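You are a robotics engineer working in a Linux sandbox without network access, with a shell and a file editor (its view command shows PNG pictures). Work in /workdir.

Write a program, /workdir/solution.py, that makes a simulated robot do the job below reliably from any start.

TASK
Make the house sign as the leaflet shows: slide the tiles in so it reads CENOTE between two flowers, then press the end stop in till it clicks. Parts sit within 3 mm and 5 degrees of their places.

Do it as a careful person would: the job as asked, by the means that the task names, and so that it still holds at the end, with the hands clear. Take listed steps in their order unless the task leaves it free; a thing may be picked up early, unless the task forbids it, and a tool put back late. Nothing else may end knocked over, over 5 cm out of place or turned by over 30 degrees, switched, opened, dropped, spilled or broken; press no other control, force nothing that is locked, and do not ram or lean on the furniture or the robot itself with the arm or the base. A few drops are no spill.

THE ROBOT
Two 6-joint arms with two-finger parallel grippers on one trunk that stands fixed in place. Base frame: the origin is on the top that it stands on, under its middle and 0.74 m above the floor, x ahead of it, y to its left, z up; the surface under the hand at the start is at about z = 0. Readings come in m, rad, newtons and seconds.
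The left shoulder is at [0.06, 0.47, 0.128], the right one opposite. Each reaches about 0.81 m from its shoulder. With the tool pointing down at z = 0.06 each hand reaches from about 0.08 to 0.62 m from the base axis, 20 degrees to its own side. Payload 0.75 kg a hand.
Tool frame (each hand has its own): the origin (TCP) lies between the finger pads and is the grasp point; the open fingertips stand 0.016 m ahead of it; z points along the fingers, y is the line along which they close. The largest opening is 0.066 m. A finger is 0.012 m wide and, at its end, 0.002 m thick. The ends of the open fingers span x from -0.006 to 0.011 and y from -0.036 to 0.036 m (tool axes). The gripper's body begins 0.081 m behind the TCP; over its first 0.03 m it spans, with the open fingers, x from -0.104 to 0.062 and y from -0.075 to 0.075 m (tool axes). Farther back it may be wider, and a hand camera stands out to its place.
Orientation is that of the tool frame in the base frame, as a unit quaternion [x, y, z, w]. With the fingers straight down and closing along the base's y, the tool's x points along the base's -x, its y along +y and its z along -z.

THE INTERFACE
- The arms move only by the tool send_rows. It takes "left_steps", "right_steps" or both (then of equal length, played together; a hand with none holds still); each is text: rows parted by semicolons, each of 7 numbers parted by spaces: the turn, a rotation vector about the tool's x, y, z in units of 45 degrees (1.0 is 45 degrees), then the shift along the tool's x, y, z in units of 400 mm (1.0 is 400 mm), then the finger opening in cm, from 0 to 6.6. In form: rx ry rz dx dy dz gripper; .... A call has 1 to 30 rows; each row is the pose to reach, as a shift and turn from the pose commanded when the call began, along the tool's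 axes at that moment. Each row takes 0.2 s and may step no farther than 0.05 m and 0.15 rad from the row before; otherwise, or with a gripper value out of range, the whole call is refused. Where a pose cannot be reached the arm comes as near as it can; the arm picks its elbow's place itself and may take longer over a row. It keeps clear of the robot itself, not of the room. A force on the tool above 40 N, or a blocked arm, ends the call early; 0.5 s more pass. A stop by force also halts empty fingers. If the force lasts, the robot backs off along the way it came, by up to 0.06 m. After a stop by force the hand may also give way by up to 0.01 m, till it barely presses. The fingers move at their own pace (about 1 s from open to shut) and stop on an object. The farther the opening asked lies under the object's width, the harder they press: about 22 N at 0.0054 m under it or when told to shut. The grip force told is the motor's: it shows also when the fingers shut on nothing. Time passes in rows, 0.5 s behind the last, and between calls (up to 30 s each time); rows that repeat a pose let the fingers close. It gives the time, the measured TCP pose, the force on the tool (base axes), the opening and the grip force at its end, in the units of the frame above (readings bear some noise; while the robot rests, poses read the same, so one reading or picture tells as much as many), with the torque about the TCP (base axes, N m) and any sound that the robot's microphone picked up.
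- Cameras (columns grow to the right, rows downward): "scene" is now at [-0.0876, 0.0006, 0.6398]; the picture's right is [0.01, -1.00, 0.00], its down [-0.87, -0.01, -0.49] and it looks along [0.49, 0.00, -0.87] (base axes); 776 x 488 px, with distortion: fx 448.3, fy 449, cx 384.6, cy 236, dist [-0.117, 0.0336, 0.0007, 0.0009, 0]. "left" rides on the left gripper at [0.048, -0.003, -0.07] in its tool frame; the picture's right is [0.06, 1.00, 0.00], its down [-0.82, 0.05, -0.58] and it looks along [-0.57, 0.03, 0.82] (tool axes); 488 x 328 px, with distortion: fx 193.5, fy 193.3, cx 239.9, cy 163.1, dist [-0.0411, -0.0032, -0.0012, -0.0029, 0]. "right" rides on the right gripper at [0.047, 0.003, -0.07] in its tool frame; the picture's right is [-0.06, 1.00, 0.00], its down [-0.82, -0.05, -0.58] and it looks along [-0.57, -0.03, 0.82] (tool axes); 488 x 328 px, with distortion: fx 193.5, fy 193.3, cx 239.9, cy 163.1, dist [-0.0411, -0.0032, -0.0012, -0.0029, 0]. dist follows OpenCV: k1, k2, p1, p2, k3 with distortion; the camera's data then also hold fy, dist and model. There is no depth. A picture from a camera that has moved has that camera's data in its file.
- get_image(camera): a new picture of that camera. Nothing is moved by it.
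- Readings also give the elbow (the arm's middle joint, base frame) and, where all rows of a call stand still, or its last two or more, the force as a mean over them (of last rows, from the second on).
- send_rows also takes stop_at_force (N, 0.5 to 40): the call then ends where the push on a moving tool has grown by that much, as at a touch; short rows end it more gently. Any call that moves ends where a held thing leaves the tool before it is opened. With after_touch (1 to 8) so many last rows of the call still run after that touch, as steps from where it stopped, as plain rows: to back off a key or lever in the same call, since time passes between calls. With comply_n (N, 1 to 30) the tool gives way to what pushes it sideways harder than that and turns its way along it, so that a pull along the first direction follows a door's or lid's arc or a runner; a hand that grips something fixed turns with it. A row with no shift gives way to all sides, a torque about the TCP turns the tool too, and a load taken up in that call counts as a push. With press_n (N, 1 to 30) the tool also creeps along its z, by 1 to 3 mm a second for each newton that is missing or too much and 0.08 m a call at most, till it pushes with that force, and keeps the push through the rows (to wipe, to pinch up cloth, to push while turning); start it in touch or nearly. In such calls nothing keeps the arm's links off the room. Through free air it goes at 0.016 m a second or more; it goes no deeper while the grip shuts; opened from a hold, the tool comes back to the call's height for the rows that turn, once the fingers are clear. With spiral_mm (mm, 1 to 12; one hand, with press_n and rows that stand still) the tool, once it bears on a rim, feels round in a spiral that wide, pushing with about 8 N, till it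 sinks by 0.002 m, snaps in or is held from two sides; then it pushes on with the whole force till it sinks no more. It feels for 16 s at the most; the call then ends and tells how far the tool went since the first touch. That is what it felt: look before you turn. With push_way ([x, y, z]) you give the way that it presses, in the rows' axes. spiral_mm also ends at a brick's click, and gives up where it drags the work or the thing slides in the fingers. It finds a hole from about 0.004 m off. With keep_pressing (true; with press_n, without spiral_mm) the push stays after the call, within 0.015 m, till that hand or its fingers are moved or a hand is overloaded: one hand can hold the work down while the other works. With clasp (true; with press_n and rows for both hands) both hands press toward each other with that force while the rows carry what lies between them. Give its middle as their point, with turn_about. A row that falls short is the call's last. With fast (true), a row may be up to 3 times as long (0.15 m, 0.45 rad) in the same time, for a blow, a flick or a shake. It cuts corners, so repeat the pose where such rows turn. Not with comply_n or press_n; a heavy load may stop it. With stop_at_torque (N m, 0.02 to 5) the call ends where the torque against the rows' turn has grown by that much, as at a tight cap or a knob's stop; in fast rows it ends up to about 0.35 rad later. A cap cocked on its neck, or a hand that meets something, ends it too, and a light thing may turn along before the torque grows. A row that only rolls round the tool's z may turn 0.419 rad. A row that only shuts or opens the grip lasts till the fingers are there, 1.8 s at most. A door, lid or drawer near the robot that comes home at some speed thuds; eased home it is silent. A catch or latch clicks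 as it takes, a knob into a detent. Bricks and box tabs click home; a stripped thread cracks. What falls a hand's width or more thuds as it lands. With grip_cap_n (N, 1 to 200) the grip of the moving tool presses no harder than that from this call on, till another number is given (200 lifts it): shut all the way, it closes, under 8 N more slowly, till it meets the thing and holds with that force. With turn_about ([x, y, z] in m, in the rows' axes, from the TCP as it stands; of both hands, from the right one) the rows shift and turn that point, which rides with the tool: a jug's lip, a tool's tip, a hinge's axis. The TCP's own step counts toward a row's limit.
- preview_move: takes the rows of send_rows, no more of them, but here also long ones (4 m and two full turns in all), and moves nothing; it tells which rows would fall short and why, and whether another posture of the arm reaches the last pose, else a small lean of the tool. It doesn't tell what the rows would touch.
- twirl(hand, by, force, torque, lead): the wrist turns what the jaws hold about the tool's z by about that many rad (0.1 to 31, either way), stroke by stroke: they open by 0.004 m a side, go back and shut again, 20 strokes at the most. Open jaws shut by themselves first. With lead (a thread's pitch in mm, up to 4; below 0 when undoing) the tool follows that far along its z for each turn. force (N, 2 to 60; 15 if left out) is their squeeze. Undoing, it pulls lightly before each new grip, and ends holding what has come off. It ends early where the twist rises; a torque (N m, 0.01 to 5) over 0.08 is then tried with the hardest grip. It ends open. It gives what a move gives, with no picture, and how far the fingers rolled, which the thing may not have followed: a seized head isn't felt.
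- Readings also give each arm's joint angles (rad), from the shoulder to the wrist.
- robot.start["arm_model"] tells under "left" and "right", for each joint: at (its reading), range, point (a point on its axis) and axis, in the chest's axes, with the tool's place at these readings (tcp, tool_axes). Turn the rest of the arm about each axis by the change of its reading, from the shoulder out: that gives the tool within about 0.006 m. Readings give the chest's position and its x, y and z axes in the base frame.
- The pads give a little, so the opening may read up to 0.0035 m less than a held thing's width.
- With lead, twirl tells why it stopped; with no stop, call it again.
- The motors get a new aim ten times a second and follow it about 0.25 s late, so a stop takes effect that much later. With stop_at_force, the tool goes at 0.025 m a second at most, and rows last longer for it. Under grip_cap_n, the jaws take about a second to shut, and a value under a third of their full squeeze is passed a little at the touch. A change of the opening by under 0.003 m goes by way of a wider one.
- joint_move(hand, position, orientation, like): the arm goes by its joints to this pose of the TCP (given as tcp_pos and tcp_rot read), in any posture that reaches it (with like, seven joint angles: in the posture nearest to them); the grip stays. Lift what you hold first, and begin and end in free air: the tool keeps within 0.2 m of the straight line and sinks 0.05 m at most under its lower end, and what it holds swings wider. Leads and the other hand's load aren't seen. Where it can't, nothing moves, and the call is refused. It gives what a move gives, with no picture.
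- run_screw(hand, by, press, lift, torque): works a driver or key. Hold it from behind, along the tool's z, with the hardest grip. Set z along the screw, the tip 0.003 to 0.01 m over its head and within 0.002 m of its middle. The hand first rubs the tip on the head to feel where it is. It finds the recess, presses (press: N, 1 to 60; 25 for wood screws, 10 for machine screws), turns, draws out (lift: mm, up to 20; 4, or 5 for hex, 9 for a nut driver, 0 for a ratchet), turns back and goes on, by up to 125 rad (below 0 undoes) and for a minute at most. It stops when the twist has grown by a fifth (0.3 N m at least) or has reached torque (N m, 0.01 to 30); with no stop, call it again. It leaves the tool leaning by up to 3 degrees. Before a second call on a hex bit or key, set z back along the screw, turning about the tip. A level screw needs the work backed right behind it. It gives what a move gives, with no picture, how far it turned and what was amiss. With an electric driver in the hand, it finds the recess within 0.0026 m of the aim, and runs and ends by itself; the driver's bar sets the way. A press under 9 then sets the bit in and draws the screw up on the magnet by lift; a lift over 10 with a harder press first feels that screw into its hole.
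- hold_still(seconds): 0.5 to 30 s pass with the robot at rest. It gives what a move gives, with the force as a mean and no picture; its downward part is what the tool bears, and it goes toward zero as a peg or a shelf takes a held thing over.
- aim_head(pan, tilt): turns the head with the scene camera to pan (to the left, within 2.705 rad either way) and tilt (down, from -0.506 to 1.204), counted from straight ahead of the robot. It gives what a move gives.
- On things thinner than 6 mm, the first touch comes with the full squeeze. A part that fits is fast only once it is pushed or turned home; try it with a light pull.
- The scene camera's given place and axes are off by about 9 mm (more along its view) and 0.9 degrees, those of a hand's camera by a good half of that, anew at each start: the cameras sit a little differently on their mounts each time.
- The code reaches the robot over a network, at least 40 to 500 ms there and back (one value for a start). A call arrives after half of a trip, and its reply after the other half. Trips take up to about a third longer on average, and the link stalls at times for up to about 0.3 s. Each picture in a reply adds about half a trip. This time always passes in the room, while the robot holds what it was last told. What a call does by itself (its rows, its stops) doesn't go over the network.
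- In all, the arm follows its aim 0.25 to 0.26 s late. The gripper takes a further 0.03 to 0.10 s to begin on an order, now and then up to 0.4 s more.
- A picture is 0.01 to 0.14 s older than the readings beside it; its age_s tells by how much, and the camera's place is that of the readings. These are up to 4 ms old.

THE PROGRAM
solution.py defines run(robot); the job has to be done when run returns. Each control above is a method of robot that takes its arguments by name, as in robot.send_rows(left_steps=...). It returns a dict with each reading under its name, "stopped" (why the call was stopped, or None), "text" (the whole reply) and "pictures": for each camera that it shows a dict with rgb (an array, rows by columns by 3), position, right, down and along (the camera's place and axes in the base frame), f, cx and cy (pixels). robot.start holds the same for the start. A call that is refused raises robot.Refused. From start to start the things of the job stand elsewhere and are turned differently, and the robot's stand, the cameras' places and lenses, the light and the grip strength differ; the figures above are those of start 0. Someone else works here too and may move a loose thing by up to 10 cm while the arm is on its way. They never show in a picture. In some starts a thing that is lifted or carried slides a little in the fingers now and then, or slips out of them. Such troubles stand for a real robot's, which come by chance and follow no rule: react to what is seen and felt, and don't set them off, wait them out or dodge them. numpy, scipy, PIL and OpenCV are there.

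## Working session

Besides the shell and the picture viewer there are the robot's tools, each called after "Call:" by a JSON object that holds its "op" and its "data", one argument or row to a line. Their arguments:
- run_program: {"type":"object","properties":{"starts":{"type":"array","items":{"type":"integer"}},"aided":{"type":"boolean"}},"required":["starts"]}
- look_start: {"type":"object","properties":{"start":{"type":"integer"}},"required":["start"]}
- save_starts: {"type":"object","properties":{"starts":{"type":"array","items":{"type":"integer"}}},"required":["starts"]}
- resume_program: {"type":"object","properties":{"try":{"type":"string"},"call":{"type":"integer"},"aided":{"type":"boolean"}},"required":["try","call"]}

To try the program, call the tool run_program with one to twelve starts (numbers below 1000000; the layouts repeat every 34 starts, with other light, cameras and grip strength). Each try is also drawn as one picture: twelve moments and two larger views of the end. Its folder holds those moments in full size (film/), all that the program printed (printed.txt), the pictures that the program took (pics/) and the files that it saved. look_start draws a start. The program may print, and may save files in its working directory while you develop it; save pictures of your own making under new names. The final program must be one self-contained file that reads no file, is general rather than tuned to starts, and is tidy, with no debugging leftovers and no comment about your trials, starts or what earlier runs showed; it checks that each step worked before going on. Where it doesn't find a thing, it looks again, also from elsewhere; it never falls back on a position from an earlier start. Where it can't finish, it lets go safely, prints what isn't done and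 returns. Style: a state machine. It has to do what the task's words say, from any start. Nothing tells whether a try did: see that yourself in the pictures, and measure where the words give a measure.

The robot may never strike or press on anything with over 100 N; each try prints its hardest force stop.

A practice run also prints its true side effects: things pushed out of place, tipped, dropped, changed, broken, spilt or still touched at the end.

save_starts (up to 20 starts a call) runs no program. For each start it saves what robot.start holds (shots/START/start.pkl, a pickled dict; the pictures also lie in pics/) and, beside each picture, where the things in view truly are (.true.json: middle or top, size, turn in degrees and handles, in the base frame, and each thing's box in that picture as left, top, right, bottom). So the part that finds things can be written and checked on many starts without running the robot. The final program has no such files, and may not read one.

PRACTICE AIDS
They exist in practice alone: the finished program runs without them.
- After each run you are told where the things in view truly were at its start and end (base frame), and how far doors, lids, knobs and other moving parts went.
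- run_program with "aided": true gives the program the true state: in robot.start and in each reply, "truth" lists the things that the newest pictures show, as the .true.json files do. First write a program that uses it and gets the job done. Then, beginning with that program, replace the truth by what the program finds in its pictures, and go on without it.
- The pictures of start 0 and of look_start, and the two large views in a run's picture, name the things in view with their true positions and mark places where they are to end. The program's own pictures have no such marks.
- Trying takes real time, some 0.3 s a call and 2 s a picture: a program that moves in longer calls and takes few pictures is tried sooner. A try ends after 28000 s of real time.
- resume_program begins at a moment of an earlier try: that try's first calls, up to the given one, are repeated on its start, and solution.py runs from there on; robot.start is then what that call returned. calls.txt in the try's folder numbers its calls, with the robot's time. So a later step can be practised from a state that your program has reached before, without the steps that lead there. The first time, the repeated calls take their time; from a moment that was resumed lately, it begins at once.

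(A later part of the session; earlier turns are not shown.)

View /workdir/runs/019_start10210/film.png

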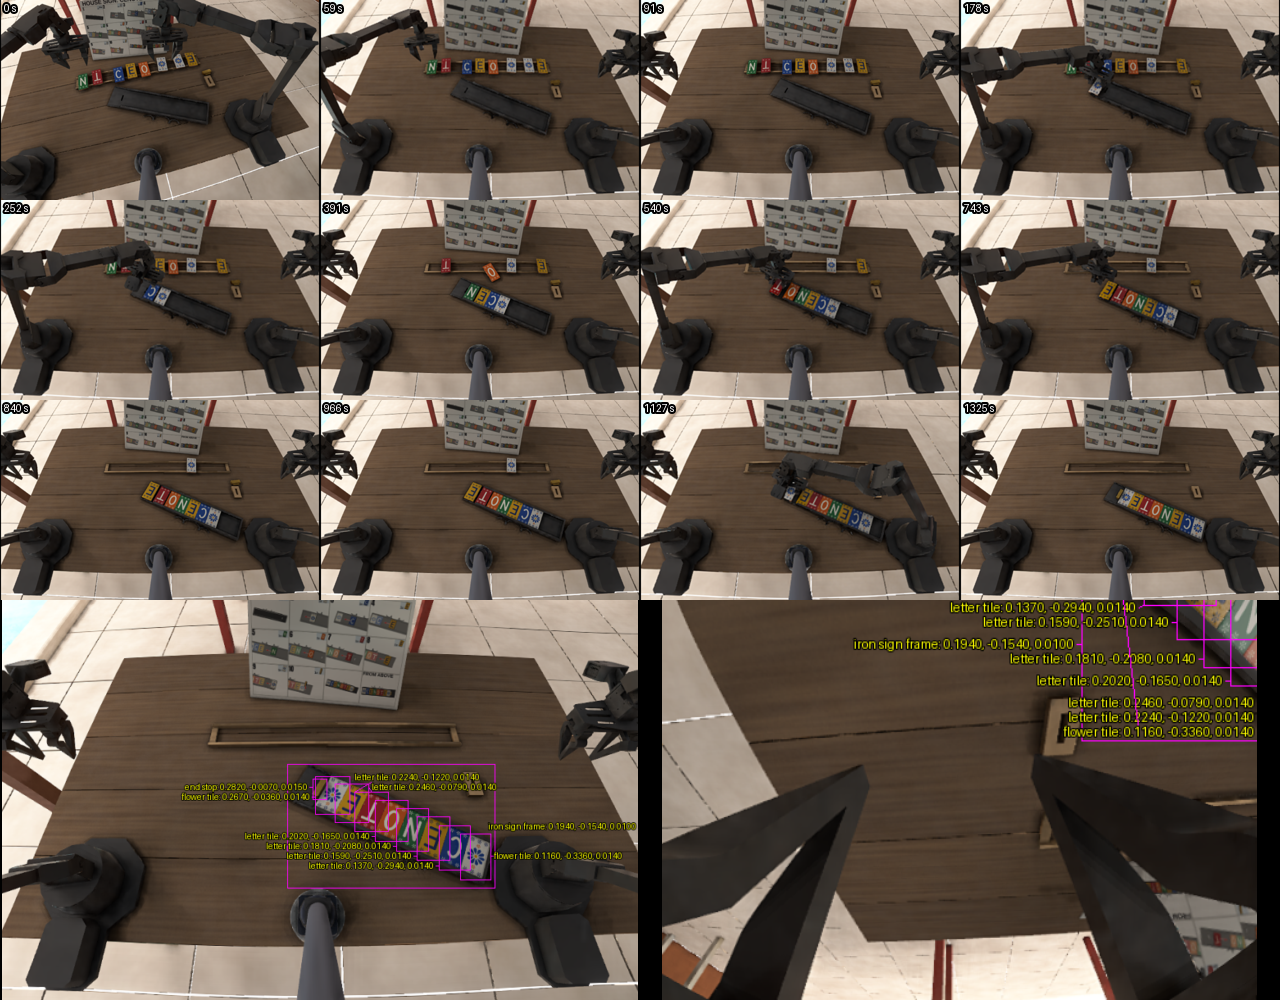

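```bash
cd /workdir && cat src/p8_job*.py
```

```text
# ---------------------------------------------------------------- the job

FACE_UP = pose(rotation=np.array([[0, -1, 0], [-1, 0, 0], [0, 0, -1.0]]))
# How far the opening lies under a part's width to grip it, and over it to come down round it or to guide it.
SQUEEZE, PLAY, LOOSE_PLAY = 10 * MM, 9 * MM, 5 * MM
# A tile's middle along the frame: laid in the mouth, slid under the lips, and right home as the last one.
LAY_X, SLID_X, HOME_X = 42 * MM, -31 * MM, -33 * MM
LOOK_HEIGHT = 45 * MM
BEFORE_SLOT = shift(16 * MM, 0, TONGUE_DEPTH + 12 * MM)
TOUCHDOWN = 2 * MM, 0, -2 * MM
MOST_TROUBLES, MOST_FETCHES = 8, 20    # for each part
STOP = "end stop"


@dataclass(eq=False)
class Part:
    kind: str
    pose: np.ndarray

    def corners(self):
        return STOP_CORNERS if self.kind == STOP else np.r_[tile_corners(), tile_corners(depth=TILE_THICKNESS)]

    def width(self, hold):
        return np.abs(hold[1, :3]).round() @ STOP_SIZE if self.kind == STOP else TILE_WIDTH


def tile_hold(flip, pitch):
    """A tile's pose in tool axes when it is gripped across its width, the tips level with its back."""
    depth = TILE_THICKNESS - TIP_WIDTH / 2 * abs(np.sin(pitch))
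    return pose(TIP) @ spin(y=pitch) @ FACE_UP @ spin(z=flip * np.pi) @ shift(z=depth)


def stop_hold(quarter, pitch):
    """The stop's pose in tool axes when it is gripped across its thickness (even quarters) or its length."""
    return pose(TIP) @ shift(z=TIP_WIDTH / 8 * abs(np.sin(2 * pitch))) @ spin(y=pitch) @ FACE_UP @ spin(z=quarter * np.pi / 2)


def like(thing, other):
    """The pose, turned half round if that brings it nearer the other's."""
    return thing @ spin(z=np.pi) if thing[:3, 1] @ other[:3, 1] < 0 else thing


def around(place, reach):
    x, y = place[:2, 3]
    return x - reach, x + reach, y - reach, y + reach


class Job:
    """A state machine: each state is a method that checks its own work and gives the next state.

    prepare -> calibrate -> survey -> choose, which leads to
      search         where the next part is not in sight,
      draw_frame     where the mouth lies too near an arm's foot,
      fetch_tile     (-> free_tile or pass_tile -> fetch_tile) -> lay_tile -> slide_tile -> push_tile -> choose,
      inspect_stop   -> fetch_stop (-> rest_stop -> inspect_stop) -> insert_stop -> check_stop <-> press_stop,
      restore_frame  -> finish -> report.
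    A step that fails leads to recover and a new survey, or, after too many failures, to finish.
    """

    def __init__(self, robot):
        self.robot = robot
        self.hands = [Hand(robot, side) for side in ("left", "right")]
        self.pan = None
        self.correction = None    # of the scene camera's given pose
        self.frame = None
        self.frame_place = None   # where the frame lay, if it had to be moved
        self.room = None          # points on the table and how free they are
        self.loose = []           # parts that lie about
        self.count = 0            # tiles that are in the frame
        self.newest = None        # the last of those, with its pose in the frame's axes
        self.hand = self.part = None
        self.hold = None          # the part's pose in the tool's axes
        self.goal = None          # where the part goes next
        self.holding = self.seated = False
        self.troubles = self.fetches = 0
        self.chance = np.random.default_rng(0)

    def run(self):
        state = self.prepare
        while state:
            note("==", state.__name__, self.count, self.hand and self.hand.side, self.robot.last.get("time_s"))  # DEV
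            try:
                state = state()
            except Exception as trouble:
                print(f"{state.__name__}: {trouble}")
                note("TROUBLE", trouble if isinstance(trouble, Trouble) else traceback.format_exc())  # DEV
                self.troubles += 1
                state = self.recover if self.troubles <= MOST_TROUBLES + 3 else self.report

    def clicked(self):
        return any(hand.heard_click for hand in self.hands)

    # -- seeing

    def overview(self, pan=0.0):
        if pan != self.pan:
            self.robot.aim_head(pan=pan, tilt=1.05)
            self.pan = pan
        view = View(self.robot.get_image(camera="scene")["pictures"]["scene"])
        if self.correction is not None:
            view.pose = nudged(view.pose, self.correction)
        return view

    def other_views(self):
        """Views of the table with the head turned aside, then from each hand."""
        for hand in self.hands:
            self.park(hand)
        for pan in (-0.5, 0.5):
            yield self.overview(pan)
        for x, hand in itertools.product((0.38, 0.27, 0.16), self.hands):
            hand.asked_opening = WIDE_OPEN
            self.go(hand, downward((x, 0.26 * np.sign(hand.home[1, 3]), 0.24), 0, 5 * DEG))
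            yield hand.look()

    def note_leaflet(self, view):
        leaflet = find_leaflet(view)
        for hand in self.hands:
            hand.leaflet = hand.leaflet if leaflet is None else leaflet

    def loose_tiles(self, view, found):
        """Those of the tiles found in a view that do not belong to the sign as far as it has got."""
        tiles, number = [], 0
        for kind, place, _ in sorted(found, key=lambda fit: (inverse(self.frame) @ fit[1])[0, 3]):
            if kind in SAME_UPSIDE_DOWN:
                before = [part.pose for part in self.loose if part.kind == kind and gap(part.pose, place) < 0.12]
                place = like(place, min(before, key=lambda other: gap(other, place), default=spin(z=-np.pi / 2)))
            x, y, _ = apply(inverse(self.frame), view.on_level(place[:3, 3], self.frame[2, 3] + TILE_THICKNESS))
            on_lips = any(gap(part.pose, place) < 0.02 and part.pose[2, 3] > FLOOR + LIP_TOP + 3 * MM for part in self.loose)
            in_line = CLOSED_END < x < LIP_END and abs(y) < 6 * MM and abs((inverse(self.frame) @ place)[1, 0]) < 0.08
            note("in line", kind, x / MM, y / MM, in_line, on_lips)  # DEV
            if in_line and not on_lips and kind in SIGN[number:self.count]:
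                number = SIGN.index(kind, number) + 1
            else:
                tiles.append(Part(kind, place))
        return tiles

    def spot_tile(self, view, tile, reach):
        """The pose of a tile that should lie within reach of its last known place, or None."""
        fit = fit_tile(view, tile.kind, tile.pose)
        if fit[1] < 0.9 or gap(fit[0], tile.pose) > 25 * MM:
            others = [part.pose for part in self.loose if part is not tile and part.kind == tile.kind]
            found = [place for _, place, _ in find_tiles(view, [tile.kind], around(tile.pose, reach + 0.06), tile.pose[2, 3], 3)
                     if gap(place, tile.pose) < reach and all(gap(place, other) > 35 * MM for other in others)]
            if not found:
                return None
            fit = fit_tile(view, tile.kind, min(found, key=lambda place: gap(place, tile.pose)))
        note("spot", tile.kind, fit[1], fit[2], step_between(tile.pose, fit[0]) / U6)  # DEV
        if fit[1] < 0.8 or fit[2] < 0.45:
            return None
        return like(fit[0], tile.pose) if tile.kind in SAME_UPSIDE_DOWN else fit[0]

    def spot_frame(self, view, landmark=None):
        """The frame's pose from a hand's picture. Where little of it shows, a tile in it leads to it."""
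        if landmark:
            tile, likeness, _ = fit_tile(view, landmark.kind, self.frame @ landmark.pose, DEG / 2, 2 * MM)
            guess = levelled(tile) @ inverse(landmark.pose)
            note("landmark", likeness, step_between(self.frame, guess) / U6)  # DEV
            if likeness > 0.7 and gap(guess, self.frame) < 12 * MM:
                frame, shares = fit_frame(view, guess, [1 * MM] * 3 + [0.3 * DEG] * 3, (3, 2, 2), True)
                note("frame", {k: (int(a), round(float(b), 2)) for k, (a, b) in shares.items()}, step_between(guess, frame) / U6)  # DEV
                return levelled(frame)
        spread = (6 * MM, 6 * MM, 2 * MM, DEG / 2, DEG / 2, 1.5 * DEG)
        along = step_between(self.frame, fit_frame(view, self.frame, spread, (14, 8, 4), True)[0])[0]
        fits = [fit_frame(view, self.frame @ shift(along, across * MM), spread, (6, 4, 2, 2), True) for across in range(-6, 7, 2)]
        frame, shares = max(fits, key=lambda fit: sum(count * share for count, share in fit[1].values()))
        note("frame", {k: (int(a), round(float(b), 2)) for k, (a, b) in shares.items()}, step_between(self.frame, frame) / U6)  # DEV
        if sum(count * share for count, share in (shares["rim"], shares["lip"]) if share > 0.45) < 8:
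            raise Trouble("the frame is not where it was")
        return levelled(frame)

    def spot_held_stop(self, view, expected):
        """The held stop's pose and likeness. It is taken not to have swung unless that shows plainly."""
        across = np.abs(self.hold[1, :3]) > 0.5
        for swing in (8 * DEG, 0.5 * DEG):
            spread = np.r_[np.where(across, 0.4 * MM, 1.5 * MM), np.where(across, swing, 0.5 * DEG)]
            stop, likeness, _ = fit_stop(view, brassiness(view), expected, spread)
            note("held stop", likeness, step_between(expected, stop) / U6)  # DEV
            if np.linalg.norm(step_between(expected, stop)[3:]) > 4.5 * DEG:
                break
        # Over the frame the brass mirrors the iron, which falsifies its outline.
        return expected if over_frame(self.frame, expected[:3, 3], 20 * MM) else stop, likeness

    def look_past_part(self):
        """Measures how the part sits between the fingers. Gives the view with the part hidden."""
        view, expected = self.hand.look(), self.hand.tool @ self.hold
        if self.part.kind == STOP:
            fits = [self.spot_held_stop(view, expected)]
        else:
            fits = (fit_tile(view, self.part.kind, expected @ shift(y=slid) @ spin(x=swung))
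                    for slid, swung in itertools.product((0, 12 * MM, -12 * MM), (0, 15 * DEG, -15 * DEG)))
        for place, likeness, *_ in fits:
            note("held", likeness, step_between(expected, place) / U6)  # DEV
            if likeness > 0.8:
                self.hold = inverse(self.hand.tool) @ place
                hide(view, apply(place, self.part.corners()), 2)
                return view
        raise Trouble("the part is not between the fingers")

    def look_in_channel(self):
        """Measures the frame and the newest tile in it. Gives how far along the channel that tile lies."""
        view = self.hand.look()
        self.frame = self.spot_frame(view)
        hide_lips(view, self.frame)
        seen = self.spot_tile(view, self.part, 0.08)
        note("in channel", None if seen is None else step_between(self.in_channel(0), seen) / U6)  # DEV
        if seen is None or not self.lies_in_channel(seen):
            raise Trouble("the tile does not lie in the channel")
        self.part.pose = seen
        return apply(inverse(self.frame), seen[:3, 3])[0]

    def in_channel(self, x, lift=0.0):
        return self.frame @ shift(x, 0, TILE_THICKNESS + lift)

    def lies_in_channel(self, place):
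        """Whether a tile lies flat on the floor, the right way up, with no end on a lip or on the mouth's low wall."""
        x, y, z, roll, pitch, yaw = step_between(self.in_channel(0), place)
        most_roll = 3.5 * DEG if x < LIP_END else (1.6 + 0.2 * self.troubles) * DEG
        return (HOME_X - 15 * MM < x < MOUTH_END and abs(y) < 3 * MM and abs(z) < 3 * MM
                and abs(roll) < most_roll and abs(pitch) < 4.5 * DEG and abs(yaw) < 4 * DEG)

    # -- handling

    def height_over(self, start, goal):
        """The height of what lies near the way between two poses."""
        top = FLOOR + LIP_TOP + 10 * MM
        way = start[:2, 3] + np.linspace(0, 1, 20)[:, None] * (goal - start)[:2, 3]
        for part in self.loose:
            if np.linalg.norm(way - part.pose[:2, 3], axis=1).min() < 0.14:
                top = max(top, apply(part.pose, part.corners())[:, 2].max())
        return top

    def go(self, hand, goal):
        """Brings an empty hand to a pose, the other one out of its way."""
        for other in self.hands:
            if other is not hand:
                self.park(other)
        hand.travel(goal, self.height_over(hand.tool, goal) + 25 * MM)

    def park(self, hand):
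        if np.linalg.norm(step_between(hand.tool, hand.home)) > 0.05:
            hand.travel(hand.home, 0.08)

    def take(self):
        """Comes down on the part with the planned hold and grips it, unless something is in the fingers' way."""
        hand, width = self.hand, self.part.width(self.hold)
        grasp = self.part.pose @ inverse(self.hold)
        hand.asked_opening = width + PLAY
        hand.move(grasp @ shift(z=-25 * MM), grasp @ shift(z=0.5 * MM))
        for _ in range(3):
            miss = apply(inverse(grasp) @ hand.tool, TIP) - TIP
            note("grasp miss", miss / MM, hand.upthrust)  # DEV
            if abs(miss[2]) < 1.2 * MM or miss[2] < -4.5 * MM:
                break
            hand.move(grasp @ shift(z=1 * MM if miss[2] < 0 else 0))
        if miss[2] < -2.5 * MM:
            hand.move(hand.tool @ shift(z=-25 * MM))
            return False
        self.hold[:3, 3] = apply(inverse(hand.tool), self.part.pose[:3, 3]) * (1, 0, 1)
        hand.grip(width - SQUEEZE)
        note("gripped", hand.opening / MM, hand.reply[hand.side + "_gripper_force"])  # DEV
        self.check_grip()
        self.loose.remove(self.part)
        self.holding = True
        return True

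    def has_grip(self):
        return -6 * MM < self.hand.opening - self.part.width(self.hold) < 3 * MM

    def check_grip(self):
        if not self.has_grip():
            raise Trouble("the fingers do not hold the part")

    def carry(self, place):
        """Carries the held part low over the table to a place."""
        hand = self.hand
        goal, load = place @ inverse(self.hold), apply(self.hold, self.part.corners())
        hang = max(apply(tool, TIP)[2] - apply(tool, load)[:, 2].min() for tool in (hand.tool, goal))
        hand.travel(goal, self.height_over(hand.tool, goal) + hang + 12 * MM, [load])
        self.check_grip()

    def let_go(self, play=PLAY):
        self.hand.grip(self.part.width(self.hold) + play)
        self.holding = False
        self.part.pose = self.hand.tool @ self.hold
        self.loose.append(self.part)

    def set_down(self, place, height, landmark=None):
        """Lowers the held tile onto a place of the frame, from a last look at that height, and lets go.

        Gives the frame as last seen.
        """
        hand = self.hand
        # With no tile to go by, a look from the camera's side takes in the nearer rail.
        aside = (self.frame @ place @ inverse(self.hold))[:2, 0] * (0 if landmark else 10 * MM)
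        self.carry(shift(*aside, 28 * MM) @ self.frame @ place)
        frame = self.spot_frame(self.look_past_part(), landmark)
< truncated lines 299-490 >
...t, step_between(np.eye(4), self.frame) / U6, *("\n%s %s" % (t.kind, step_between(np.eye(4), t.pose) / U6) for t in self.loose))  # DEV
        return self.choose

    def wanted(self):
        return SIGN[self.count] if self.count < len(SIGN) else STOP

    def choose(self):
        if self.seated:
            return self.restore_frame
        if self.count == 0 and self.mouth_strain(self.frame) > 4:
            return self.draw_frame
        if not any(part.kind == self.wanted() for part in self.loose):
            return self.search
        return self.inspect_stop if self.wanted() == STOP else self.fetch_tile

    def search(self):
        """Looks for the next part from other places."""
        kind = self.wanted()
        for view in self.other_views():
            if kind == STOP:
                found = [Part(STOP, stop) for stop in [find_stop(view, self.frame, WIDER_TABLE)] if stop is not None]
            else:
                found = self.loose_tiles(view, find_tiles(view, [kind], WIDER_TABLE))
            if found:
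                self.loose += found
                return self.choose
        raise Trouble(f"'{kind}' is not in sight")

    # -- states: the frame

    def draw_frame(self):
        """Draws the frame by its closed end till there is room to work at the mouth."""
        self.count_fetch()
        if self.frame_place is None:
            self.frame_place = self.frame
        for way in np.arange(30, 160, 10) * MM:
            if self.mouth_strain(self.frame @ shift(-way)) < 1:
                self.move_frame(28 * MM, -way)
                return self.survey
        raise Trouble("the frame's mouth is out of reach")

    def restore_frame(self):
        """Pushes a frame that was moved back to where it lay."""
        way = 0 if self.frame_place is None else step_between(self.frame, self.frame_place)[0]
        if way < 25 * MM:
            return self.finish
        self.count_fetch()
        self.move_frame(-25 * MM, way - 10 * MM)
        return self.survey

    # -- states: the tiles

    def fetch_tile(self):
        self.count_fetch()
        tiles = [part for part in self.loose if part.kind == self.wanted()]
        in_the_way = [part for part in tiles if over_frame(self.frame, part.pose[:3, 3])]
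        plans = {part: self.plan_tile(part) for part in in_the_way or tiles}
        self.part = tile = min(plans, key=lambda part: plans[part][0])
        cost, self.hold, self.hand, self.goal = plans[tile]
        hand = self.hand
        note("plan", tile.kind, cost, hand.side, turn_vector(self.hold @ inverse(tile_hold(0, 0))) / DEG, self.goal is not None)  # DEV
        if not np.isfinite(cost):
            raise Trouble(f"tile {tile.kind} is out of reach")
        hand.asked_opening = WIDE_OPEN
        self.go(hand, tile.pose @ inverse(self.hold) @ shift(z=-LOOK_HEIGHT))
        expected, seen = tile.pose, self.spot_tile(hand.look(), tile, 0.13)
        if seen is None:
            raise Trouble(f"tile {tile.kind} is not where it was")
        tile.pose = levelled(seen) if tilt_of(seen) < 3 * DEG else seen
        step = step_between(expected, tile.pose)
        if np.linalg.norm(step[:3]) > 15 * MM or np.linalg.norm(step[3:]) > 10 * DEG:
            return self.fetch_tile
        if self.lies_in_channel(tile.pose):
            return self.push_tile
        if not self.take():
            return self.free_tile
        return self.lay_tile if self.goal is None else self.pass_tile

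    def free_tile(self):
        """Draws a tile that lies close by something toward its more open side, with the shut fingertips on its face."""
        hand, tile = self.hand, self.part
        beside = np.array(list(itertools.product((40, 55), (-25, 0, 25), (0,)))) * MM
        way = max((1, -1), key=lambda way: self.room_at(apply(tile.pose, way * beside)).mean() + 0.01 * self.whim())
        face = tile.pose @ shift(z=TILE_THICKNESS) @ inverse(self.hold)
        step = way * tile.pose[:3, 0] @ hand.tool[:3, :3]
        hand.grip(0)
        hand.lower(face, (3 * MM, 0, -3 * MM))
        hand.play([np.r_[step * length * MM, 0, 0, 0] for length in (0, 0, 0, 0, 4, 8, 12, 16, 20, 24, 28, 28)], press_n=5)
        note("dragged", step_between(face, hand.tool) / U6, hand.upthrust)  # DEV
        tile.pose = shift(*(hand.tool - face)[:2, 3]) @ tile.pose
        hand.withdraw()
        return self.fetch_tile

    def pass_tile(self):
        """Lays the tile across the frame's lips, to be gripped anew."""
        self.set_down(self.goal, 8 * MM)
        self.hand.grip(TILE_WIDTH + PLAY)
        return self.fetch_tile

    def lay_tile(self):
        self.frame = self.set_down(shift(LAY_X, 0, TILE_THICKNESS), 9 * MM, self.newest)
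        if not self.lies_in_channel(self.part.pose):
            raise Trouble("the tile does not lie flat in the mouth")
        return self.slide_tile

    def slide_tile(self):
        """Slides the tile under the lips between the loose fingers; the front one pushes the others on."""
        end = SLID_X + (13 * MM if self.count == len(SIGN) - 1 else 0)
        self.shove(end - LOOSE_PLAY / 2)
        self.part.pose = self.in_channel(end)
        self.hand.asked_opening = WIDE_OPEN
        return self.push_tile

    def push_tile(self):
        """Checks that the tile is well in, the last one right home, and else pushes it on with the shut fingertips."""
        hand, last = self.hand, self.count == len(SIGN) - 1
        for extra in np.array([3.5, 5, 7, 9]) * MM:
            x = self.look_in_channel()
            if x < (HOME_X + 1 * MM if last else SLID_X + 5 * MM):
                place = inverse(self.frame) @ self.part.pose
                self.newest = Part(self.part.kind, flat_pose(*place[:2, 3], TILE_THICKNESS, yaw_of(place)))
                self.loose.remove(self.part)
                self.count, self.troubles, self.fetches = self.count + 1, 0, 0
                return self.survey if last else self.choose
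            behind = self.in_channel(x + TILE_WIDTH / 2 + 13 * MM, 3 * MM)
            cost, hold = self.best_hold(hand, behind, [self.in_channel(-10 * MM)])
            if not np.isfinite(cost):
                raise Trouble("the fingers cannot get behind the tile")
            hand.asked_opening = 0
            self.go(hand, raised(behind, 20 * MM) @ inverse(hold))
            hand.grip(0)
            hand.move(behind @ inverse(hold), speed=0.5)
            self.shove((HOME_X - extra if last else SLID_X - 2 * MM) + TILE_WIDTH / 2 + 2.5 * MM)
            self.part.pose = self.in_channel(HOME_X)
            hand.grip(WIDE_OPEN)
        raise Trouble("the tile does not go further in")

    # -- states: the end stop

    def hover(self, place, headings):
        """Brings the hand that gets there most easily over a place, open, to look at it."""
        poses = [(hand, downward(place[:3, 3], heading, pitch * DEG) @ shift(-TIP[0], 0, -TIP[2] - LOOK_HEIGHT))
                 for hand, heading, pitch in itertools.product(self.hands, headings, range(-30, 31, 10))]
        costs = [hand.strain(tool, tool @ shift(z=LOOK_HEIGHT)) + 4 * np.linalg.norm(lean_and_heading(tool)[0])
                 + 0.3 * np.linalg.norm(step_between(hand.tool, tool)) + self.whim() for hand, tool in poses]
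        if not np.isfinite(min(costs)):
            raise Trouble("the end stop is out of reach")
        self.hand, tool = poses[np.argmin(costs)]
        self.hand.asked_opening = WIDE_OPEN
        self.go(self.hand, tool)

    def inspect_stop(self):
        """Sees from near how the stop rests."""
        self.part = next(part for part in self.loose if part.kind == STOP)
        self.hover(flat_pose(*self.part.pose[:2, 3], 25 * MM, 0), np.arange(0, 360, 45) * DEG)
        stop = find_stop(self.hand.look(), self.frame, around(self.part.pose, 0.15))
        if stop is None:
            raise Trouble("the end stop is not where it was")
        note("stop", step_between(np.eye(4), stop) / U6, stop[2, :3], (stop[:3, 3] - self.part.pose[:3, 3]) / MM)  # DEV
        self.part.pose = stop
        return self.check_stop if gap(stop, self.frame) < 12 * MM and abs(stop[2, 2]) > 0.9 else self.fetch_stop

    def fetch_stop(self):
        self.count_fetch()
        for hand in self.hands:
            hand.heard_click = False
        expected = self.part.pose
        self.hold, self.hand, self.goal = self.plan_stop(expected)
        self.hand.asked_opening = WIDE_OPEN
        self.go(self.hand, expected @ inverse(self.hold) @ shift(z=-LOOK_HEIGHT))
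        view = self.hand.look()
        stop, likeness, _ = fit_stop(view, brassiness(view), expected, resting_spread(expected, 5 * MM))
        step = step_between(expected, stop)
        note("again", likeness, step / U6)  # DEV
        if likeness < 0.8 or np.linalg.norm(step[:3]) > 15 * MM or np.linalg.norm(step[3:]) > 10 * DEG:
            return self.inspect_stop
        self.part.pose = stop
        if not self.take():
            raise Trouble("the fingers do not get down beside the end stop")
        self.hand.move(raised(self.hand.tool, 20 * MM), speed=0.5)
        self.look_past_part()
        return self.insert_stop if over_frame(self.frame, self.goal[:3, 3]) else self.rest_stop

    def rest_stop(self):
        """Sets the stop on the table, turned, or where the other hand reaches it."""
        hand = self.hand
        self.carry(raised(self.goal, 15 * MM))
        self.look_past_part()
        hand.lower(self.goal @ inverse(self.hold), (5 * MM, *TOUCHDOWN))
        note("down", step_between(self.goal, hand.tool @ self.hold) / U6)  # DEV
        self.let_go(15 * MM)
        hand.move(hand.tool @ shift(z=-LOOK_HEIGHT), speed=0.5)
        return self.inspect_stop

    def insert_stop(self):
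        """Sets the tongue into the slot, feeling for it if need be, and lets go."""
        hand, seat = self.hand, inverse(self.frame) @ like(self.frame, self.goal) @ SEATED

        def above_seat(height):
            return raised(self.frame @ seat, height) @ inverse(self.hold)

        self.carry(self.frame @ BEFORE_SLOT @ seat)
        self.frame = self.spot_frame(self.look_past_part(), self.newest)
        hand.move(above_seat(TONGUE_DEPTH + 4 * MM))
        first = self.frame  # DEV
        self.frame = refined_frame(self.look_past_part(), self.frame)
        note("refined", step_between(first, self.frame) / U6)  # DEV
        hand.settle(above_seat(TONGUE_DEPTH + 3 * MM), 0.5 * MM, 1.5 * MM, 4)
        note("above", step_between(self.frame @ SEATED, like(hand.tool @ self.hold, self.frame)) / U6)  # DEV
        hand.lower(above_seat(0), (4.5 * MM, 2 * MM))
        note("down", step_between(self.frame @ SEATED, like(hand.tool @ self.hold, self.frame)) / U6)  # DEV
        if not self.clicked() and hand.tool[2, 3] > above_seat(6 * MM)[2, 3]:
            hand.play([np.zeros(6)] * 5, push_way=(-hand.read[2, :3]).tolist(), press_n=8, spiral_mm=4)
            note("felt", step_between(self.frame @ SEATED, like(hand.tool @ self.hold, self.frame)) / U6)  # DEV
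        self.let_go(7 * MM)
        hand.withdraw()
        return self.check_stop

    def check_stop(self):
        """Sees whether the stop stands in its slot."""
        self.hover(self.frame @ shift(z=12 * MM), yaw_of(self.frame) + np.array([90, -90]) * DEG)
        self.hand.grip(WIDE_OPEN)
        view = self.hand.look()
        spread = (5 * MM, 5 * MM, 0.7 * MM, DEG, DEG, 10 * DEG)
        stop, likeness, _ = fit_stop(view, brassiness(view), self.frame @ SEATED @ shift(z=1.5 * MM), spread)
        if likeness < 0.8:
            raise Trouble("the end stop does not stand at its slot")
        hide(view, apply(stop, STOP_CORNERS), 2)
        self.frame, self.part.pose = self.spot_frame(view, self.newest), stop
        x, y, _, _, _, yaw = np.abs(step_between(self.frame @ SEATED, stop))
        note("check", likeness, step_between(self.frame @ SEATED, stop) / U6, self.clicked())  # DEV
        if self.clicked() and gap(stop, self.frame) < 8 * MM:
            self.seated, self.troubles, self.fetches = True, 0, 0
            return self.restore_frame
        return self.press_stop if x < 3 * MM and y < 7 * MM and yaw < 5 * DEG else self.fetch_stop

    def press_stop(self):
        """Presses on the stop's top with the shut fingertips, a little harder each time, till it clicks."""
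        hand = self.hand
        seated = self.frame[2, 3] + STOP_SIZE[2]
        top = pose((*self.frame[:2, 3], seated), hand.tool[:3, :3]) @ pose(-TIP)
        top = raised(top, seated - tip_height(top))
        hand.grip(0)
        hand.move(raised(top, TONGUE_DEPTH + 4 * MM))
        hand.settle(raised(top, TONGUE_DEPTH + 4 * MM), 1 * MM, 3 * MM)
        for depth in np.array([0, 3, 6, 10, 15, 21, 28, 36]) * MM:
            hand.move(raised(top, -depth), speed=0.3)
            proud = tip_height(hand.tool) - seated
            note("pressed", depth / MM, proud / MM, apply(inverse(self.frame) @ hand.tool, TIP) / MM, hand.reply[hand.side + "_force"], hand.heard_click)  # DEV
            if self.clicked() or hand.upthrust > (10 if proud > 6 * MM else 26):
                break
        hand.move(raised(hand.tool, 30 * MM), speed=0.5)
        if self.clicked():
            return self.check_stop
        if proud < 1.5 * MM:
            self.seated = True
            return self.restore_frame
        self.part.pose[2, 3] = seated + proud - STOP_SIZE[2] / 2
        return self.fetch_stop

    # -- states: trouble and the end

    def recover(self):
        """Frees the hands and puts down what they hold."""
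        for hand in self.hands:
            if hand.aim is None:
                hand.withdraw()
        if self.holding and self.has_grip():
            if self.troubles <= MOST_TROUBLES + 1 and not self.clicked():
                self.carry(raised(self.part.pose, 6 * MM))
                self.hand.lower(self.part.pose @ inverse(self.hold), TOUCHDOWN)
            self.let_go()
        elif self.holding:
            lost = self.hand.tool @ self.hold
            self.loose.append(Part(self.part.kind, flat_pose(*lost[:2, 3], 0, yaw_of(lost))))
        self.holding = False
        for hand in self.hands:
            if hand.asked_opening < hand.opening + 2 * MM < WIDE_OPEN - PLAY:
                hand.grip(hand.opening + PLAY)
        if self.troubles > MOST_TROUBLES:
            return self.finish
        return self.prepare if self.correction is None else self.survey

    def finish(self):
        for hand in self.hands:
            self.park(hand)
        return self.report

    def report(self):
        if self.count < len(SIGN):
            print(f"Not done: the tiles {SIGN[self.count:]} and the end stop are not in the frame.")
        elif not self.clicked():
            print("Not done: the tiles are in, but the end stop has not clicked home.")
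        else:
            print("Done: the sign reads CENOTE between two flowers and the end stop has clicked home.")


def run(robot):
    Job(robot).run()
```

```bash
cd /workdir && sed -n 295,440p runs/019_start10210/calls.txt | cut -c1-170
```

```text
295 657.0 s send_rows
296 658.8 s send_rows
297 660.5 s send_rows
298 663.2 s send_rows
299 665.1 s send_rows
300 667.4 s send_rows
301 670.2 s send_rows
302 673.1 s send_rows
303 673.6 s get_image
304 678.3 s send_rows
305 679.5 s send_rows
306 680.7 s send_rows
307 683.0 s send_rows
308 685.0 s send_rows
309 686.7 s send_rows
310 688.7 s send_rows
311 691.5 s send_rows
312 694.4 s send_rows
313 695.5 s send_rows
314 697.5 s send_rows
315 698.0 s get_image
316 703.4 s send_rows
317 704.0 s get_image
318 738.7 s send_rows
319 739.1 s get_image
320 739.8 s get_image
321 743.0 s send_rows
322 744.2 s send_rows
323 745.4 s send_rows
324 747.8 s send_rows
325 749.8 s send_rows
326 751.6 s send_rows
327 753.5 s send_rows
328 756.1 s send_rows
329 759.0 s send_rows
330 760.4 s send_rows
331 762.4 s send_rows
332 762.8 s get_image
333 770.1 s send_rows
334 770.5 s get_image
335 801.7 s send_rows
336 804.7 s send_rows
337 805.1 s get_image
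338 805.9 s get_image
339 812.7 s send_rows
340 815.3 s send_rows
341 816.5 s send_rows
342 817.6 s send_rows
343 820.1 s send_rows
344 821.8 s send_rows
345 823.9 s send_rows
346 826.4 s send_rows
347 829.4 s send_rows
348 830.6 s send_rows
349 832.5 s send_rows
350 833.0 s get_image
351 839.8 s send_rows
352 840.2 s get_image
353 870.6 s send_rows
354 873.6 s send_rows
355 874.0 s get_image
356 874.7 s get_image
357 881.3 s send_rows
358 883.9 s send_rows
359 885.1 s send_rows
360 886.2 s send_rows
361 888.6 s send_rows
362 890.8 s send_rows
363 893.3 s send_rows
364 896.3 s send_rows
365 897.5 s send_rows
366 899.6 s send_rows
367 900.0 s get_image
368 906.9 s send_rows
369 907.4 s get_image
370 934.1 s send_rows
371 934.7 s get_image
372 935.4 s get_image
373 938.9 s send_rows
374 940.0 s send_rows
375 941.2 s send_rows
376 943.6 s send_rows
377 945.6 s send_rows
378 947.5 s send_rows
379 949.4 s send_rows
380 951.9 s send_rows
381 955.0 s send_rows
382 956.2 s send_rows
383 958.2 s send_rows
384 958.6 s get_image
385 965.1 s send_rows
386 965.6 s get_image
387 994.1 s send_rows
388 994.6 s get_image
389 995.3 s get_image
390 998.9 s send_rows
391 1000.0 s send_rows
392 1001.2 s send_rows
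393 1003.6 s send_rows
394 1005.5 s send_rows
395 1008.1 s send_rows
396 1011.1 s send_rows
397 1012.3 s send_rows
398 1014.3 s send_rows
399 1014.8 s get_image
400 1019.6 s send_rows
401 1020.7 s send_rows
402 1021.8 s send_rows
403 1024.2 s send_rows
404 1025.9 s send_rows
405 1028.5 s send_rows
406 1030.3 s send_rows
407 1032.9 s send_rows
408 1035.6 s send_rows
409 1038.6 s send_rows
410 1039.8 s send_rows
411 1041.8 s send_rows
412 1042.3 s get_image
413 1048.1 s send_rows
414 1052.2 s send_rows
415 1052.7 s get_image
416 1055.5 s send_rows
417 1056.9 s send_rows
418 1060.7 s send_rows
419 1062.3 s send_rows
420 1063.4 s joint_move
421 1064.8 s send_rows
422 1069.4 s send_rows
423 1069.9 s get_image
424 1098.5 s send_rows
425 1099.0 s get_image
426 1101.8 s send_rows
427 1103.3 s send_rows
428 1109.5 s send_rows
429 1110.0 s get_image
430 1112.6 s send_rows
431 1113.0 s get_image
432 1115.1 s send_rows
433 1117.0 s send_rows
434 1118.8 s send_rows
435 1120.8 s send_rows
436 1122.7 s send_rows
437 1124.8 s send_rows
438 1126.0 s send_rows
439 1127.4 s send_rows
440 1127.8 s get_image
```

```bash
cd /workdir && sed -n 295,492p src/p8_job*.py
```

```text
        # With no tile to go by, a look from the camera's side takes in the nearer rail.
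        aside = (self.frame @ place @ inverse(self.hold))[:2, 0] * (0 if landmark else 10 * MM)
        self.carry(shift(*aside, 28 * MM) @ self.frame @ place)
        frame = self.spot_frame(self.look_past_part(), landmark)
        hand.move(raised(frame @ place, height) @ inverse(self.hold))
        first = frame  # DEV
        frame = refined_frame(self.look_past_part(), frame)
        note("refined", step_between(first, frame) / U6)  # DEV
        hand.settle(raised(frame @ place, height) @ inverse(self.hold), 0.5 * MM, 2 * MM)
        note("above", step_between(frame @ place, hand.tool @ self.hold) / U6)  # DEV
        hand.lower(frame @ place @ inverse(self.hold), TOUCHDOWN)
        note("down", step_between(frame @ place, hand.tool @ self.hold) / U6, hand.upthrust)  # DEV
        self.let_go(LOOSE_PLAY)
        self.look_past_part()
        self.part.pose = hand.tool @ self.hold
        note("laid", step_between(frame @ place, self.part.pose) / U6, "tip", apply(inverse(frame) @ hand.tool, TIP) / MM)  # DEV
        return frame

    def shove(self, end):
        """Takes the fingertips along the channel to an end, a little above its floor, and draws them out."""
        hand, start = self.hand, self.hand.tool
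        x, y, _ = apply(inverse(self.frame) @ start, TIP)
        rise = self.part.pose[2, 3] - 5 * MM - tip_height(start)
        for share in np.linspace(0, 1, 2 + int(abs(end - x) / (28 * MM))):
            goal = pose(self.frame[:3, :3] @ (share * (end - x), -y, rise)) @ start
            hand.move(goal, speed=0.3)
            lag, _, height = (apply(hand.tool, TIP) - apply(goal, TIP)) @ self.frame[:3, :3]
            note("shove", share, lag / MM, height / MM, hand.reply[hand.side + "_force"])  # DEV
            if lag > 7 * MM:
                break
            if share < 1:
                hand.settle(goal, np.inf, 1.2 * MM, 2)
        back = pose(self.frame[:3, 0] * 2 * MM) @ hand.tool
        hand.move(back, raised(back, 20 * MM), pose(self.frame[:3, 0] * 20 * MM) @ raised(back, 50 * MM))

    def move_frame(self, start, end):
        """Sets the parted fingertips down near the frame's closed end and takes them along the frame's length."""
        ways = [(hand, *(downward(apply(self.frame, (CLOSED_END + x, 0, 3 * MM)), yaw_of(self.frame) + turned) @ pose(-TIP)
                         for x in (start, end))) for hand in self.hands for turned in (0, np.pi)]
        hand, first, last = min(ways, key=lambda way: way[0].strain(*way[1:]) + self.whim())
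        if not np.isfinite(hand.strain(first, last)):
            raise Trouble("the frame's closed end is out of reach")
        hand.asked_opening = 45 * MM
        self.go(hand, raised(first, 25 * MM))
        hand.lower(first, (5 * MM, 0))
        hand.move(last, speed=0.25)
        note("moved frame", step_between(last, hand.tool) / U6, hand.reply[hand.side + "_force"])  # DEV
        back = pose(np.sign(start - end) * 8 * MM * self.frame[:3, 0]) @ hand.tool
        hand.move(back, raised(back, 30 * MM))

    # -- planning

    def whim(self):
        """A random cost that grows with each failure, so that what went wrong is not tried the same way again."""
        return 0.3 * (self.troubles + max(0, self.fetches - 4)) * self.chance.random()

    def room_at(self, places):
        points, room = self.room
        cells = np.round((places - points[0, 0])[:, :2] / (points[1, 0, 0] - points[0, 0, 0]))
        return room[tuple(np.clip(cells.astype(int), 0, np.array(room.shape) - 1).T)]

    def best_hold(self, hand, tile, places):
        """The easiest way for a hand to take a tile and bring it to these places, as (cost, hold)."""
        options = []
        for flip, pitch in itertools.product((0, 1), np.arange(-32, 33, 8) * DEG):
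            hold = tile_hold(flip, pitch)
            grasp, goals = tile @ inverse(hold), [place @ inverse(hold) for place in places]
            strain = hand.strain(grasp, grasp @ shift(z=-LOOK_HEIGHT), *goals, *(raised(goal, 30 * MM) for goal in goals),
                                 raised(goals[0], 30 * MM) @ shift(x=10 * MM))
            roll = abs(hand.joints_for(grasp)[5]) + abs(hand.joints_for(grasp)[5] - hand.joints_for(goals[0])[5])
            slant = 4 * abs(pitch) + 15 * max(0, pitch - 12 * DEG) + 2 * np.linalg.norm(lean_and_heading(grasp)[0])
            options.append((strain + slant + 0.15 * roll + self.whim(), hold))
        return min(options, key=lambda option: option[0])

    def mouth_strain(self, frame):
        """How hard it is to put tiles into a frame that lies so."""
        mouth = [frame @ shift(x, 0, TILE_THICKNESS) for x in (LAY_X, SLID_X)]
        return min(self.best_hold(hand, mouth[0], mouth)[0] for hand in self.hands)

    def plan_tile(self, tile):
        """The easiest way to the mouth, as (cost, hold, hand, the place on the lips where it is gripped anew)."""
        mouth = [self.in_channel(LAY_X), self.in_channel(SLID_X)]
        options = [(*self.best_hold(hand, tile.pose, mouth), hand, None) for hand in self.hands]
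        if min(option[0] for option in options) > 4:
            spots = sorted(np.arange(CLOSED_END + 0.04, -0.06, 0.04), key=lambda x: abs(self.in_channel(x)[1, 3]))[:4]
            for x, way in itertools.product(spots, (0, np.pi)):
                relay = shift(x, 0, LIP_TOP + TILE_THICKNESS) @ spin(z=way)
                ahead = 3 + min(self.best_hold(hand, self.frame @ relay, mouth)[0] for hand in self.hands)
                for hand in self.hands:
                    cost, hold = self.best_hold(hand, tile.pose, [self.frame @ relay])
                    options.append((cost + ahead, hold, hand, relay))
        return min(options, key=lambda option: option[0])

    def stop_strain(self, hand, tool):
        """What it costs to have the hand at a pose with the stop, where it may lean far over toward the table."""
        lean = np.arccos(np.clip(-tool[2, 2], -1, 1))
        if lean > 53 * DEG or abs(tool[2, 1]) > 0.3:
            return np.inf
        body = apply(tool, HAND_POINTS[HAND_POINTS[:, 2] < -0.05])
        above = (body[:, 2] - (FLOOR + LIP_TOP) * (self.room_at(body) < 20 * MM)).min()
        if above < 4 * MM:
            return np.inf
        return (hand.strain(tool, tool @ shift(z=-LOOK_HEIGHT)) + 2 * lean + 200 * max(0, 20 * MM - above)
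                + 0.1 * abs(hand.joints_for(tool)[5]) + self.whim())

    def plan_stop(self, stop):
        """The first leg of the easiest way into the slot, as (hold, hand, place): the slot, or the table to grip it anew."""
        points, room = self.room
        ease = np.minimum(room, 0.06) - (room < 0.03)
        spots = [points.reshape(-1, 3)[np.argmax(ease - 0.15 * np.linalg.norm((points - near)[..., :2] * weight, axis=2))]
                 for near, weight in (((0.3, 0, 0), (1, 3)), ((0.3, stop[1, 3], 0), (2, 0.5)))]
        rests = [flat_pose(*spot[:2], 0, yaw) @ attitude
                 for spot, yaw, attitude in itertools.product(spots, np.arange(0, 360, 30) * DEG, (STANDING, LYING))]
        places = [stop, self.frame @ SEATED, self.frame @ SEATED @ spin(z=np.pi)] + rests
        grips = list(itertools.product(self.hands, range(4), np.arange(-180, 180, 10) * DEG))
        costs = np.array([[self.stop_strain(hand, place @ inverse(stop_hold(quarter, pitch))) for place in places]
                          for hand, quarter, pitch in grips])
        over_slot = self.frame @ BEFORE_SLOT @ inverse(self.frame)
        costs[:, 1:3] += [[np.inf if quarter % 2 or abs(pitch) > 35 * DEG else
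                           hand.strain(over_slot @ seat @ inverse(stop_hold(quarter, pitch))) for seat in places[1:3]]
                          for hand, quarter, pitch in grips]
        ahead = np.r_[np.inf, 0, 0, np.full(len(rests), np.inf)]
        for _ in range(3):
            ahead[3:] = 4 + (costs + (costs + ahead).min(1)[:, None]).min(0)[3:]
        totals = costs[:, :1] + costs + ahead + [gap(stop, place) for place in places]
        if not np.isfinite(totals.min()):
            raise Trouble("the end stop cannot be brought to its slot")
        grip, place = np.unravel_index(totals.argmin(), totals.shape)
        hand, quarter, pitch = grips[grip]
        note("plan stop", totals.min(), hand.side, quarter, pitch / DEG, place, step_between(np.eye(4), places[place]) / U6)  # DEV
        return stop_hold(quarter, pitch), hand, places[place]

    def count_fetch(self):
        self.fetches += 1
        if self.fetches > MOST_FETCHES:
            raise Trouble(f"'{self.wanted()}' does not get to its place")

    # -- states: getting ready

    def prepare(self):
        for hand in sorted(self.hands, key=lambda hand: -abs(hand.tool[1, 3])):
            hand.anchor()
            hand.find_mount()
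            hand.move(hand.home)
        return self.calibrate

    def calibrate(self):
        """Each hand looks at the tiles from several poses, which ties the arms and the cameras together."""
        for pan in (0.0, -0.3, 0.3):
            scene = self.overview(pan)
            self.loose = [Part(kind, place) for kind, place, _ in find_tiles(scene, sorted(set(SIGN)), TABLE)]
            if len(self.loose) > 3:
                break
        else:
            raise Trouble("the tiles are not in sight")
        self.note_leaflet(scene)
        looks = [(None, None, {number: inverse(scene.pose) @ tile.pose for number, tile in enumerate(self.loose)})]
        for hand in self.hands:
            side = np.sign(hand.home[1, 3])
            reach = {tile: gap(tile.pose, pose(hand.links.shoulder)) for tile in self.loose}
            near, far = (min(reach, key=lambda tile: abs(reach[tile] - best)) for best in (0.3, 0.52))
            for tile, heading, pitch in ((far, 0, 10), (far, -80, 0), (near, -80, 0), (near, 10, -10)):
                goal = downward((*tile.pose[:2, 3], 0.1), side * heading * DEG, pitch * DEG) @ shift(x=0.01)
                while (hand.clearance(goal) < 0.04 or hand.leeway(goal) < 0.15) and goal[0, 3] > 0.25:
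                    goal = shift(-0.01) @ goal
                self.go(hand, goal)
                view = hand.look()
                seen = {number: self.spot_tile(view, other, 0.045) for number, other in enumerate(self.loose)
                        if gap(other.pose, goal) < 0.13}
                looks.append((hand, hand.q, {number: inverse(view.pose) @ place for number, place in seen.items() if place is not None}))
        offsets, self.correction, places = calibrate(scene.pose, [tile.pose for tile in self.loose], looks)
        note("offsets", [o / DEG for o in offsets.values()], self.correction / U6)  # DEV
        for hand in self.hands:
            hand.offsets = offsets[hand]
            hand.take(hand.reply)
        return self.survey

    def survey(self):
        """Finds everything anew."""
        for hand in self.hands:
            self.park(hand)
        for pan in (0.0, -0.3, 0.3):
            view = self.overview(pan)
            found = find_tiles(view, sorted(set(SIGN)), TABLE)
            frame = find_frame(view, [place for _, place, _ in found], self.frame)
            if frame is not None:
                break
        else:
            raise Trouble("the frame is not in sight")
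        self.note_leaflet(view)
        self.frame, self.room = frame, find_room(view, frame)
        self.loose = self.loose_tiles(view, found)
        stop = find_stop(view, frame, TABLE)
        if stop is not None:
            self.loose.append(Part(STOP, stop))
        note("survey", self.count, step_between(np.eye(4), self.frame) / U6, *("\n%s %s" % (t.kind, step_between(np.eye(4), t.pose) / U6) for t in self.loose))  # DEV
        return self.choose
```

```bash
cd /workdir && ls runs/019_start10210/pics | grep png | tr '\n' ' '; echo; sed -n 225,296p runs/019_start10210/calls.txt | tr '\n' ';'
```

```text
000_left.png 000_right.png 000_scene.png 005_left.png 007_left.png 015_right.png 017_right.png 021_scene.png 024_left.png 027_left.png 029_left.png 032_left.png 036_right.png 039_right.png 042_right.png 045_right.png 048_scene.png 051_right.png 057_right.png 059_right.png 069_right.png 075_left.png 084_left.png 086_left.png 096_left.png 107_left.png 109_left.png 117_left.png 119_left.png 127_left.png 134_left.png 136_left.png 142_left.png 144_left.png 154_left.png 162_left.png 164_left.png 171_left.png 173_left.png 183_left.png 192_left.png 196_right.png 205_scene.png 208_right.png 213_right.png 215_right.png 225_right.png 231_left.png 237_left.png 239_left.png 249_left.png 260_left.png 262_left.png 270_left.png 272_left.png 281_left.png 294_left.png 297_right.png 301_right.png 303_right.png 313_right.png 317_left.png 326_left.png 328_left.png 336_left.png 346_left.png 358_left.png 361_scene.png 363_left.png 364_left.png 377_left.png 379_scene.png 382_left.png 383_left.png 396_left.png 398_scene.png 401_left.png 402_left.png 414_left.png 416_scene.png 418_left.png 419_left.png 432_left.png 434_scene.png 436_left.png 437_left.png 447_left.png 461_left.png 464_right.png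 472_scene.png 474_right.png 478_right.png 480_right.png 490_right.png 497_right.png 507_right.png 509_scene.png 511_right.png 513_right.png 517_right.png 519_right.png 529_right.png 531_right.png 536_right.png 538_right.png 547_right.png 549_right.png 553_right.png 555_right.png 558_right.png 569_right.png 
225 519.0 s send_rows;226 520.7 s send_rows;227 522.5 s send_rows;228 524.4 s send_rows;229 525.5 s send_rows;230 526.9 s send_rows;231 530.4 s send_rows;232 530.9 s get_image;233 533.6 s send_rows;234 534.0 s get_image;235 536.0 s send_rows;236 538.0 s send_rows;237 540.0 s send_rows;238 542.0 s send_rows;239 544.0 s send_rows;240 545.4 s send_rows;241 546.8 s send_rows;242 547.4 s get_image;243 549.8 s send_rows;244 551.8 s send_rows;245 553.5 s send_rows;246 556.1 s send_rows;247 557.9 s send_rows;248 559.9 s send_rows;249 562.5 s send_rows;250 564.5 s send_rows;251 566.5 s send_rows;252 569.2 s send_rows;253 572.2 s send_rows;254 572.7 s get_image;255 579.1 s send_rows;256 582.8 s send_rows;257 583.3 s get_image;258 585.9 s send_rows;259 587.3 s send_rows;260 592.0 s send_rows;261 592.5 s get_image;262 595.2 s send_rows;263 595.7 s get_image;264 597.9 s send_rows;265 599.6 s send_rows;266 601.4 s send_rows;267 603.6 s send_rows;268 605.3 s send_rows;269 607.3 s send_rows;270 608.5 s send_rows;271 609.8 s send_rows;272 610.4 s get_image;273 612.4 s send_rows;274 617.8 s send_rows;275 622.7 s send_rows;276 623.2 s get_image;277 625.9 s send_rows;278 627.9 s send_rows;279 629.7 s send_rows;280 631.7 s send_rows;281 632.8 s send_rows;282 634.2 s send_rows;283 637.6 s send_rows;284 638.1 s get_image;285 640.5 s send_rows;286 640.9 s get_image;287 643.2 s send_rows;288 645.2 s send_rows;289 646.9 s send_rows;290 648.9 s send_rows;291 650.9 s send_rows;292 652.2 s send_rows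;293 654.2 s send_rows;294 654.6 s get_image;295 657.0 s send_rows;296 658.8 s send_rows;
```

```bash
cd /workdir && cat > mont.py <<'EOF'
import sys, cv2, numpy as np
run=sys.argv[1]; names=sys.argv[2].split(','); cols=int(sys.argv[3]) if len(sys.argv)>3 else 3
ims=[]
for n in names:
    im=cv2.imread(f'runs/{run}/pics/{n}.png'); im=cv2.resize(im,(488,328))
    cv2.putText(im,n,(4,16),cv2.FONT_HERSHEY_SIMPLEX,0.55,(0,255,255),2); ims.append(im)
while len(ims)%cols: ims.append(np.zeros_like(ims[0]))
cv2.imwrite('v/m.png',np.vstack([np.hstack(ims[i:i+cols]) for i in range(0,len(ims),cols)]))
EOF
python3 mont.py 019_start10210 294_left,317_left,326_left,328_left,336_left,346_left,358_left,361_scene,363_left,364_left,377_left,379_scene 3
```

```text
(no output)
```

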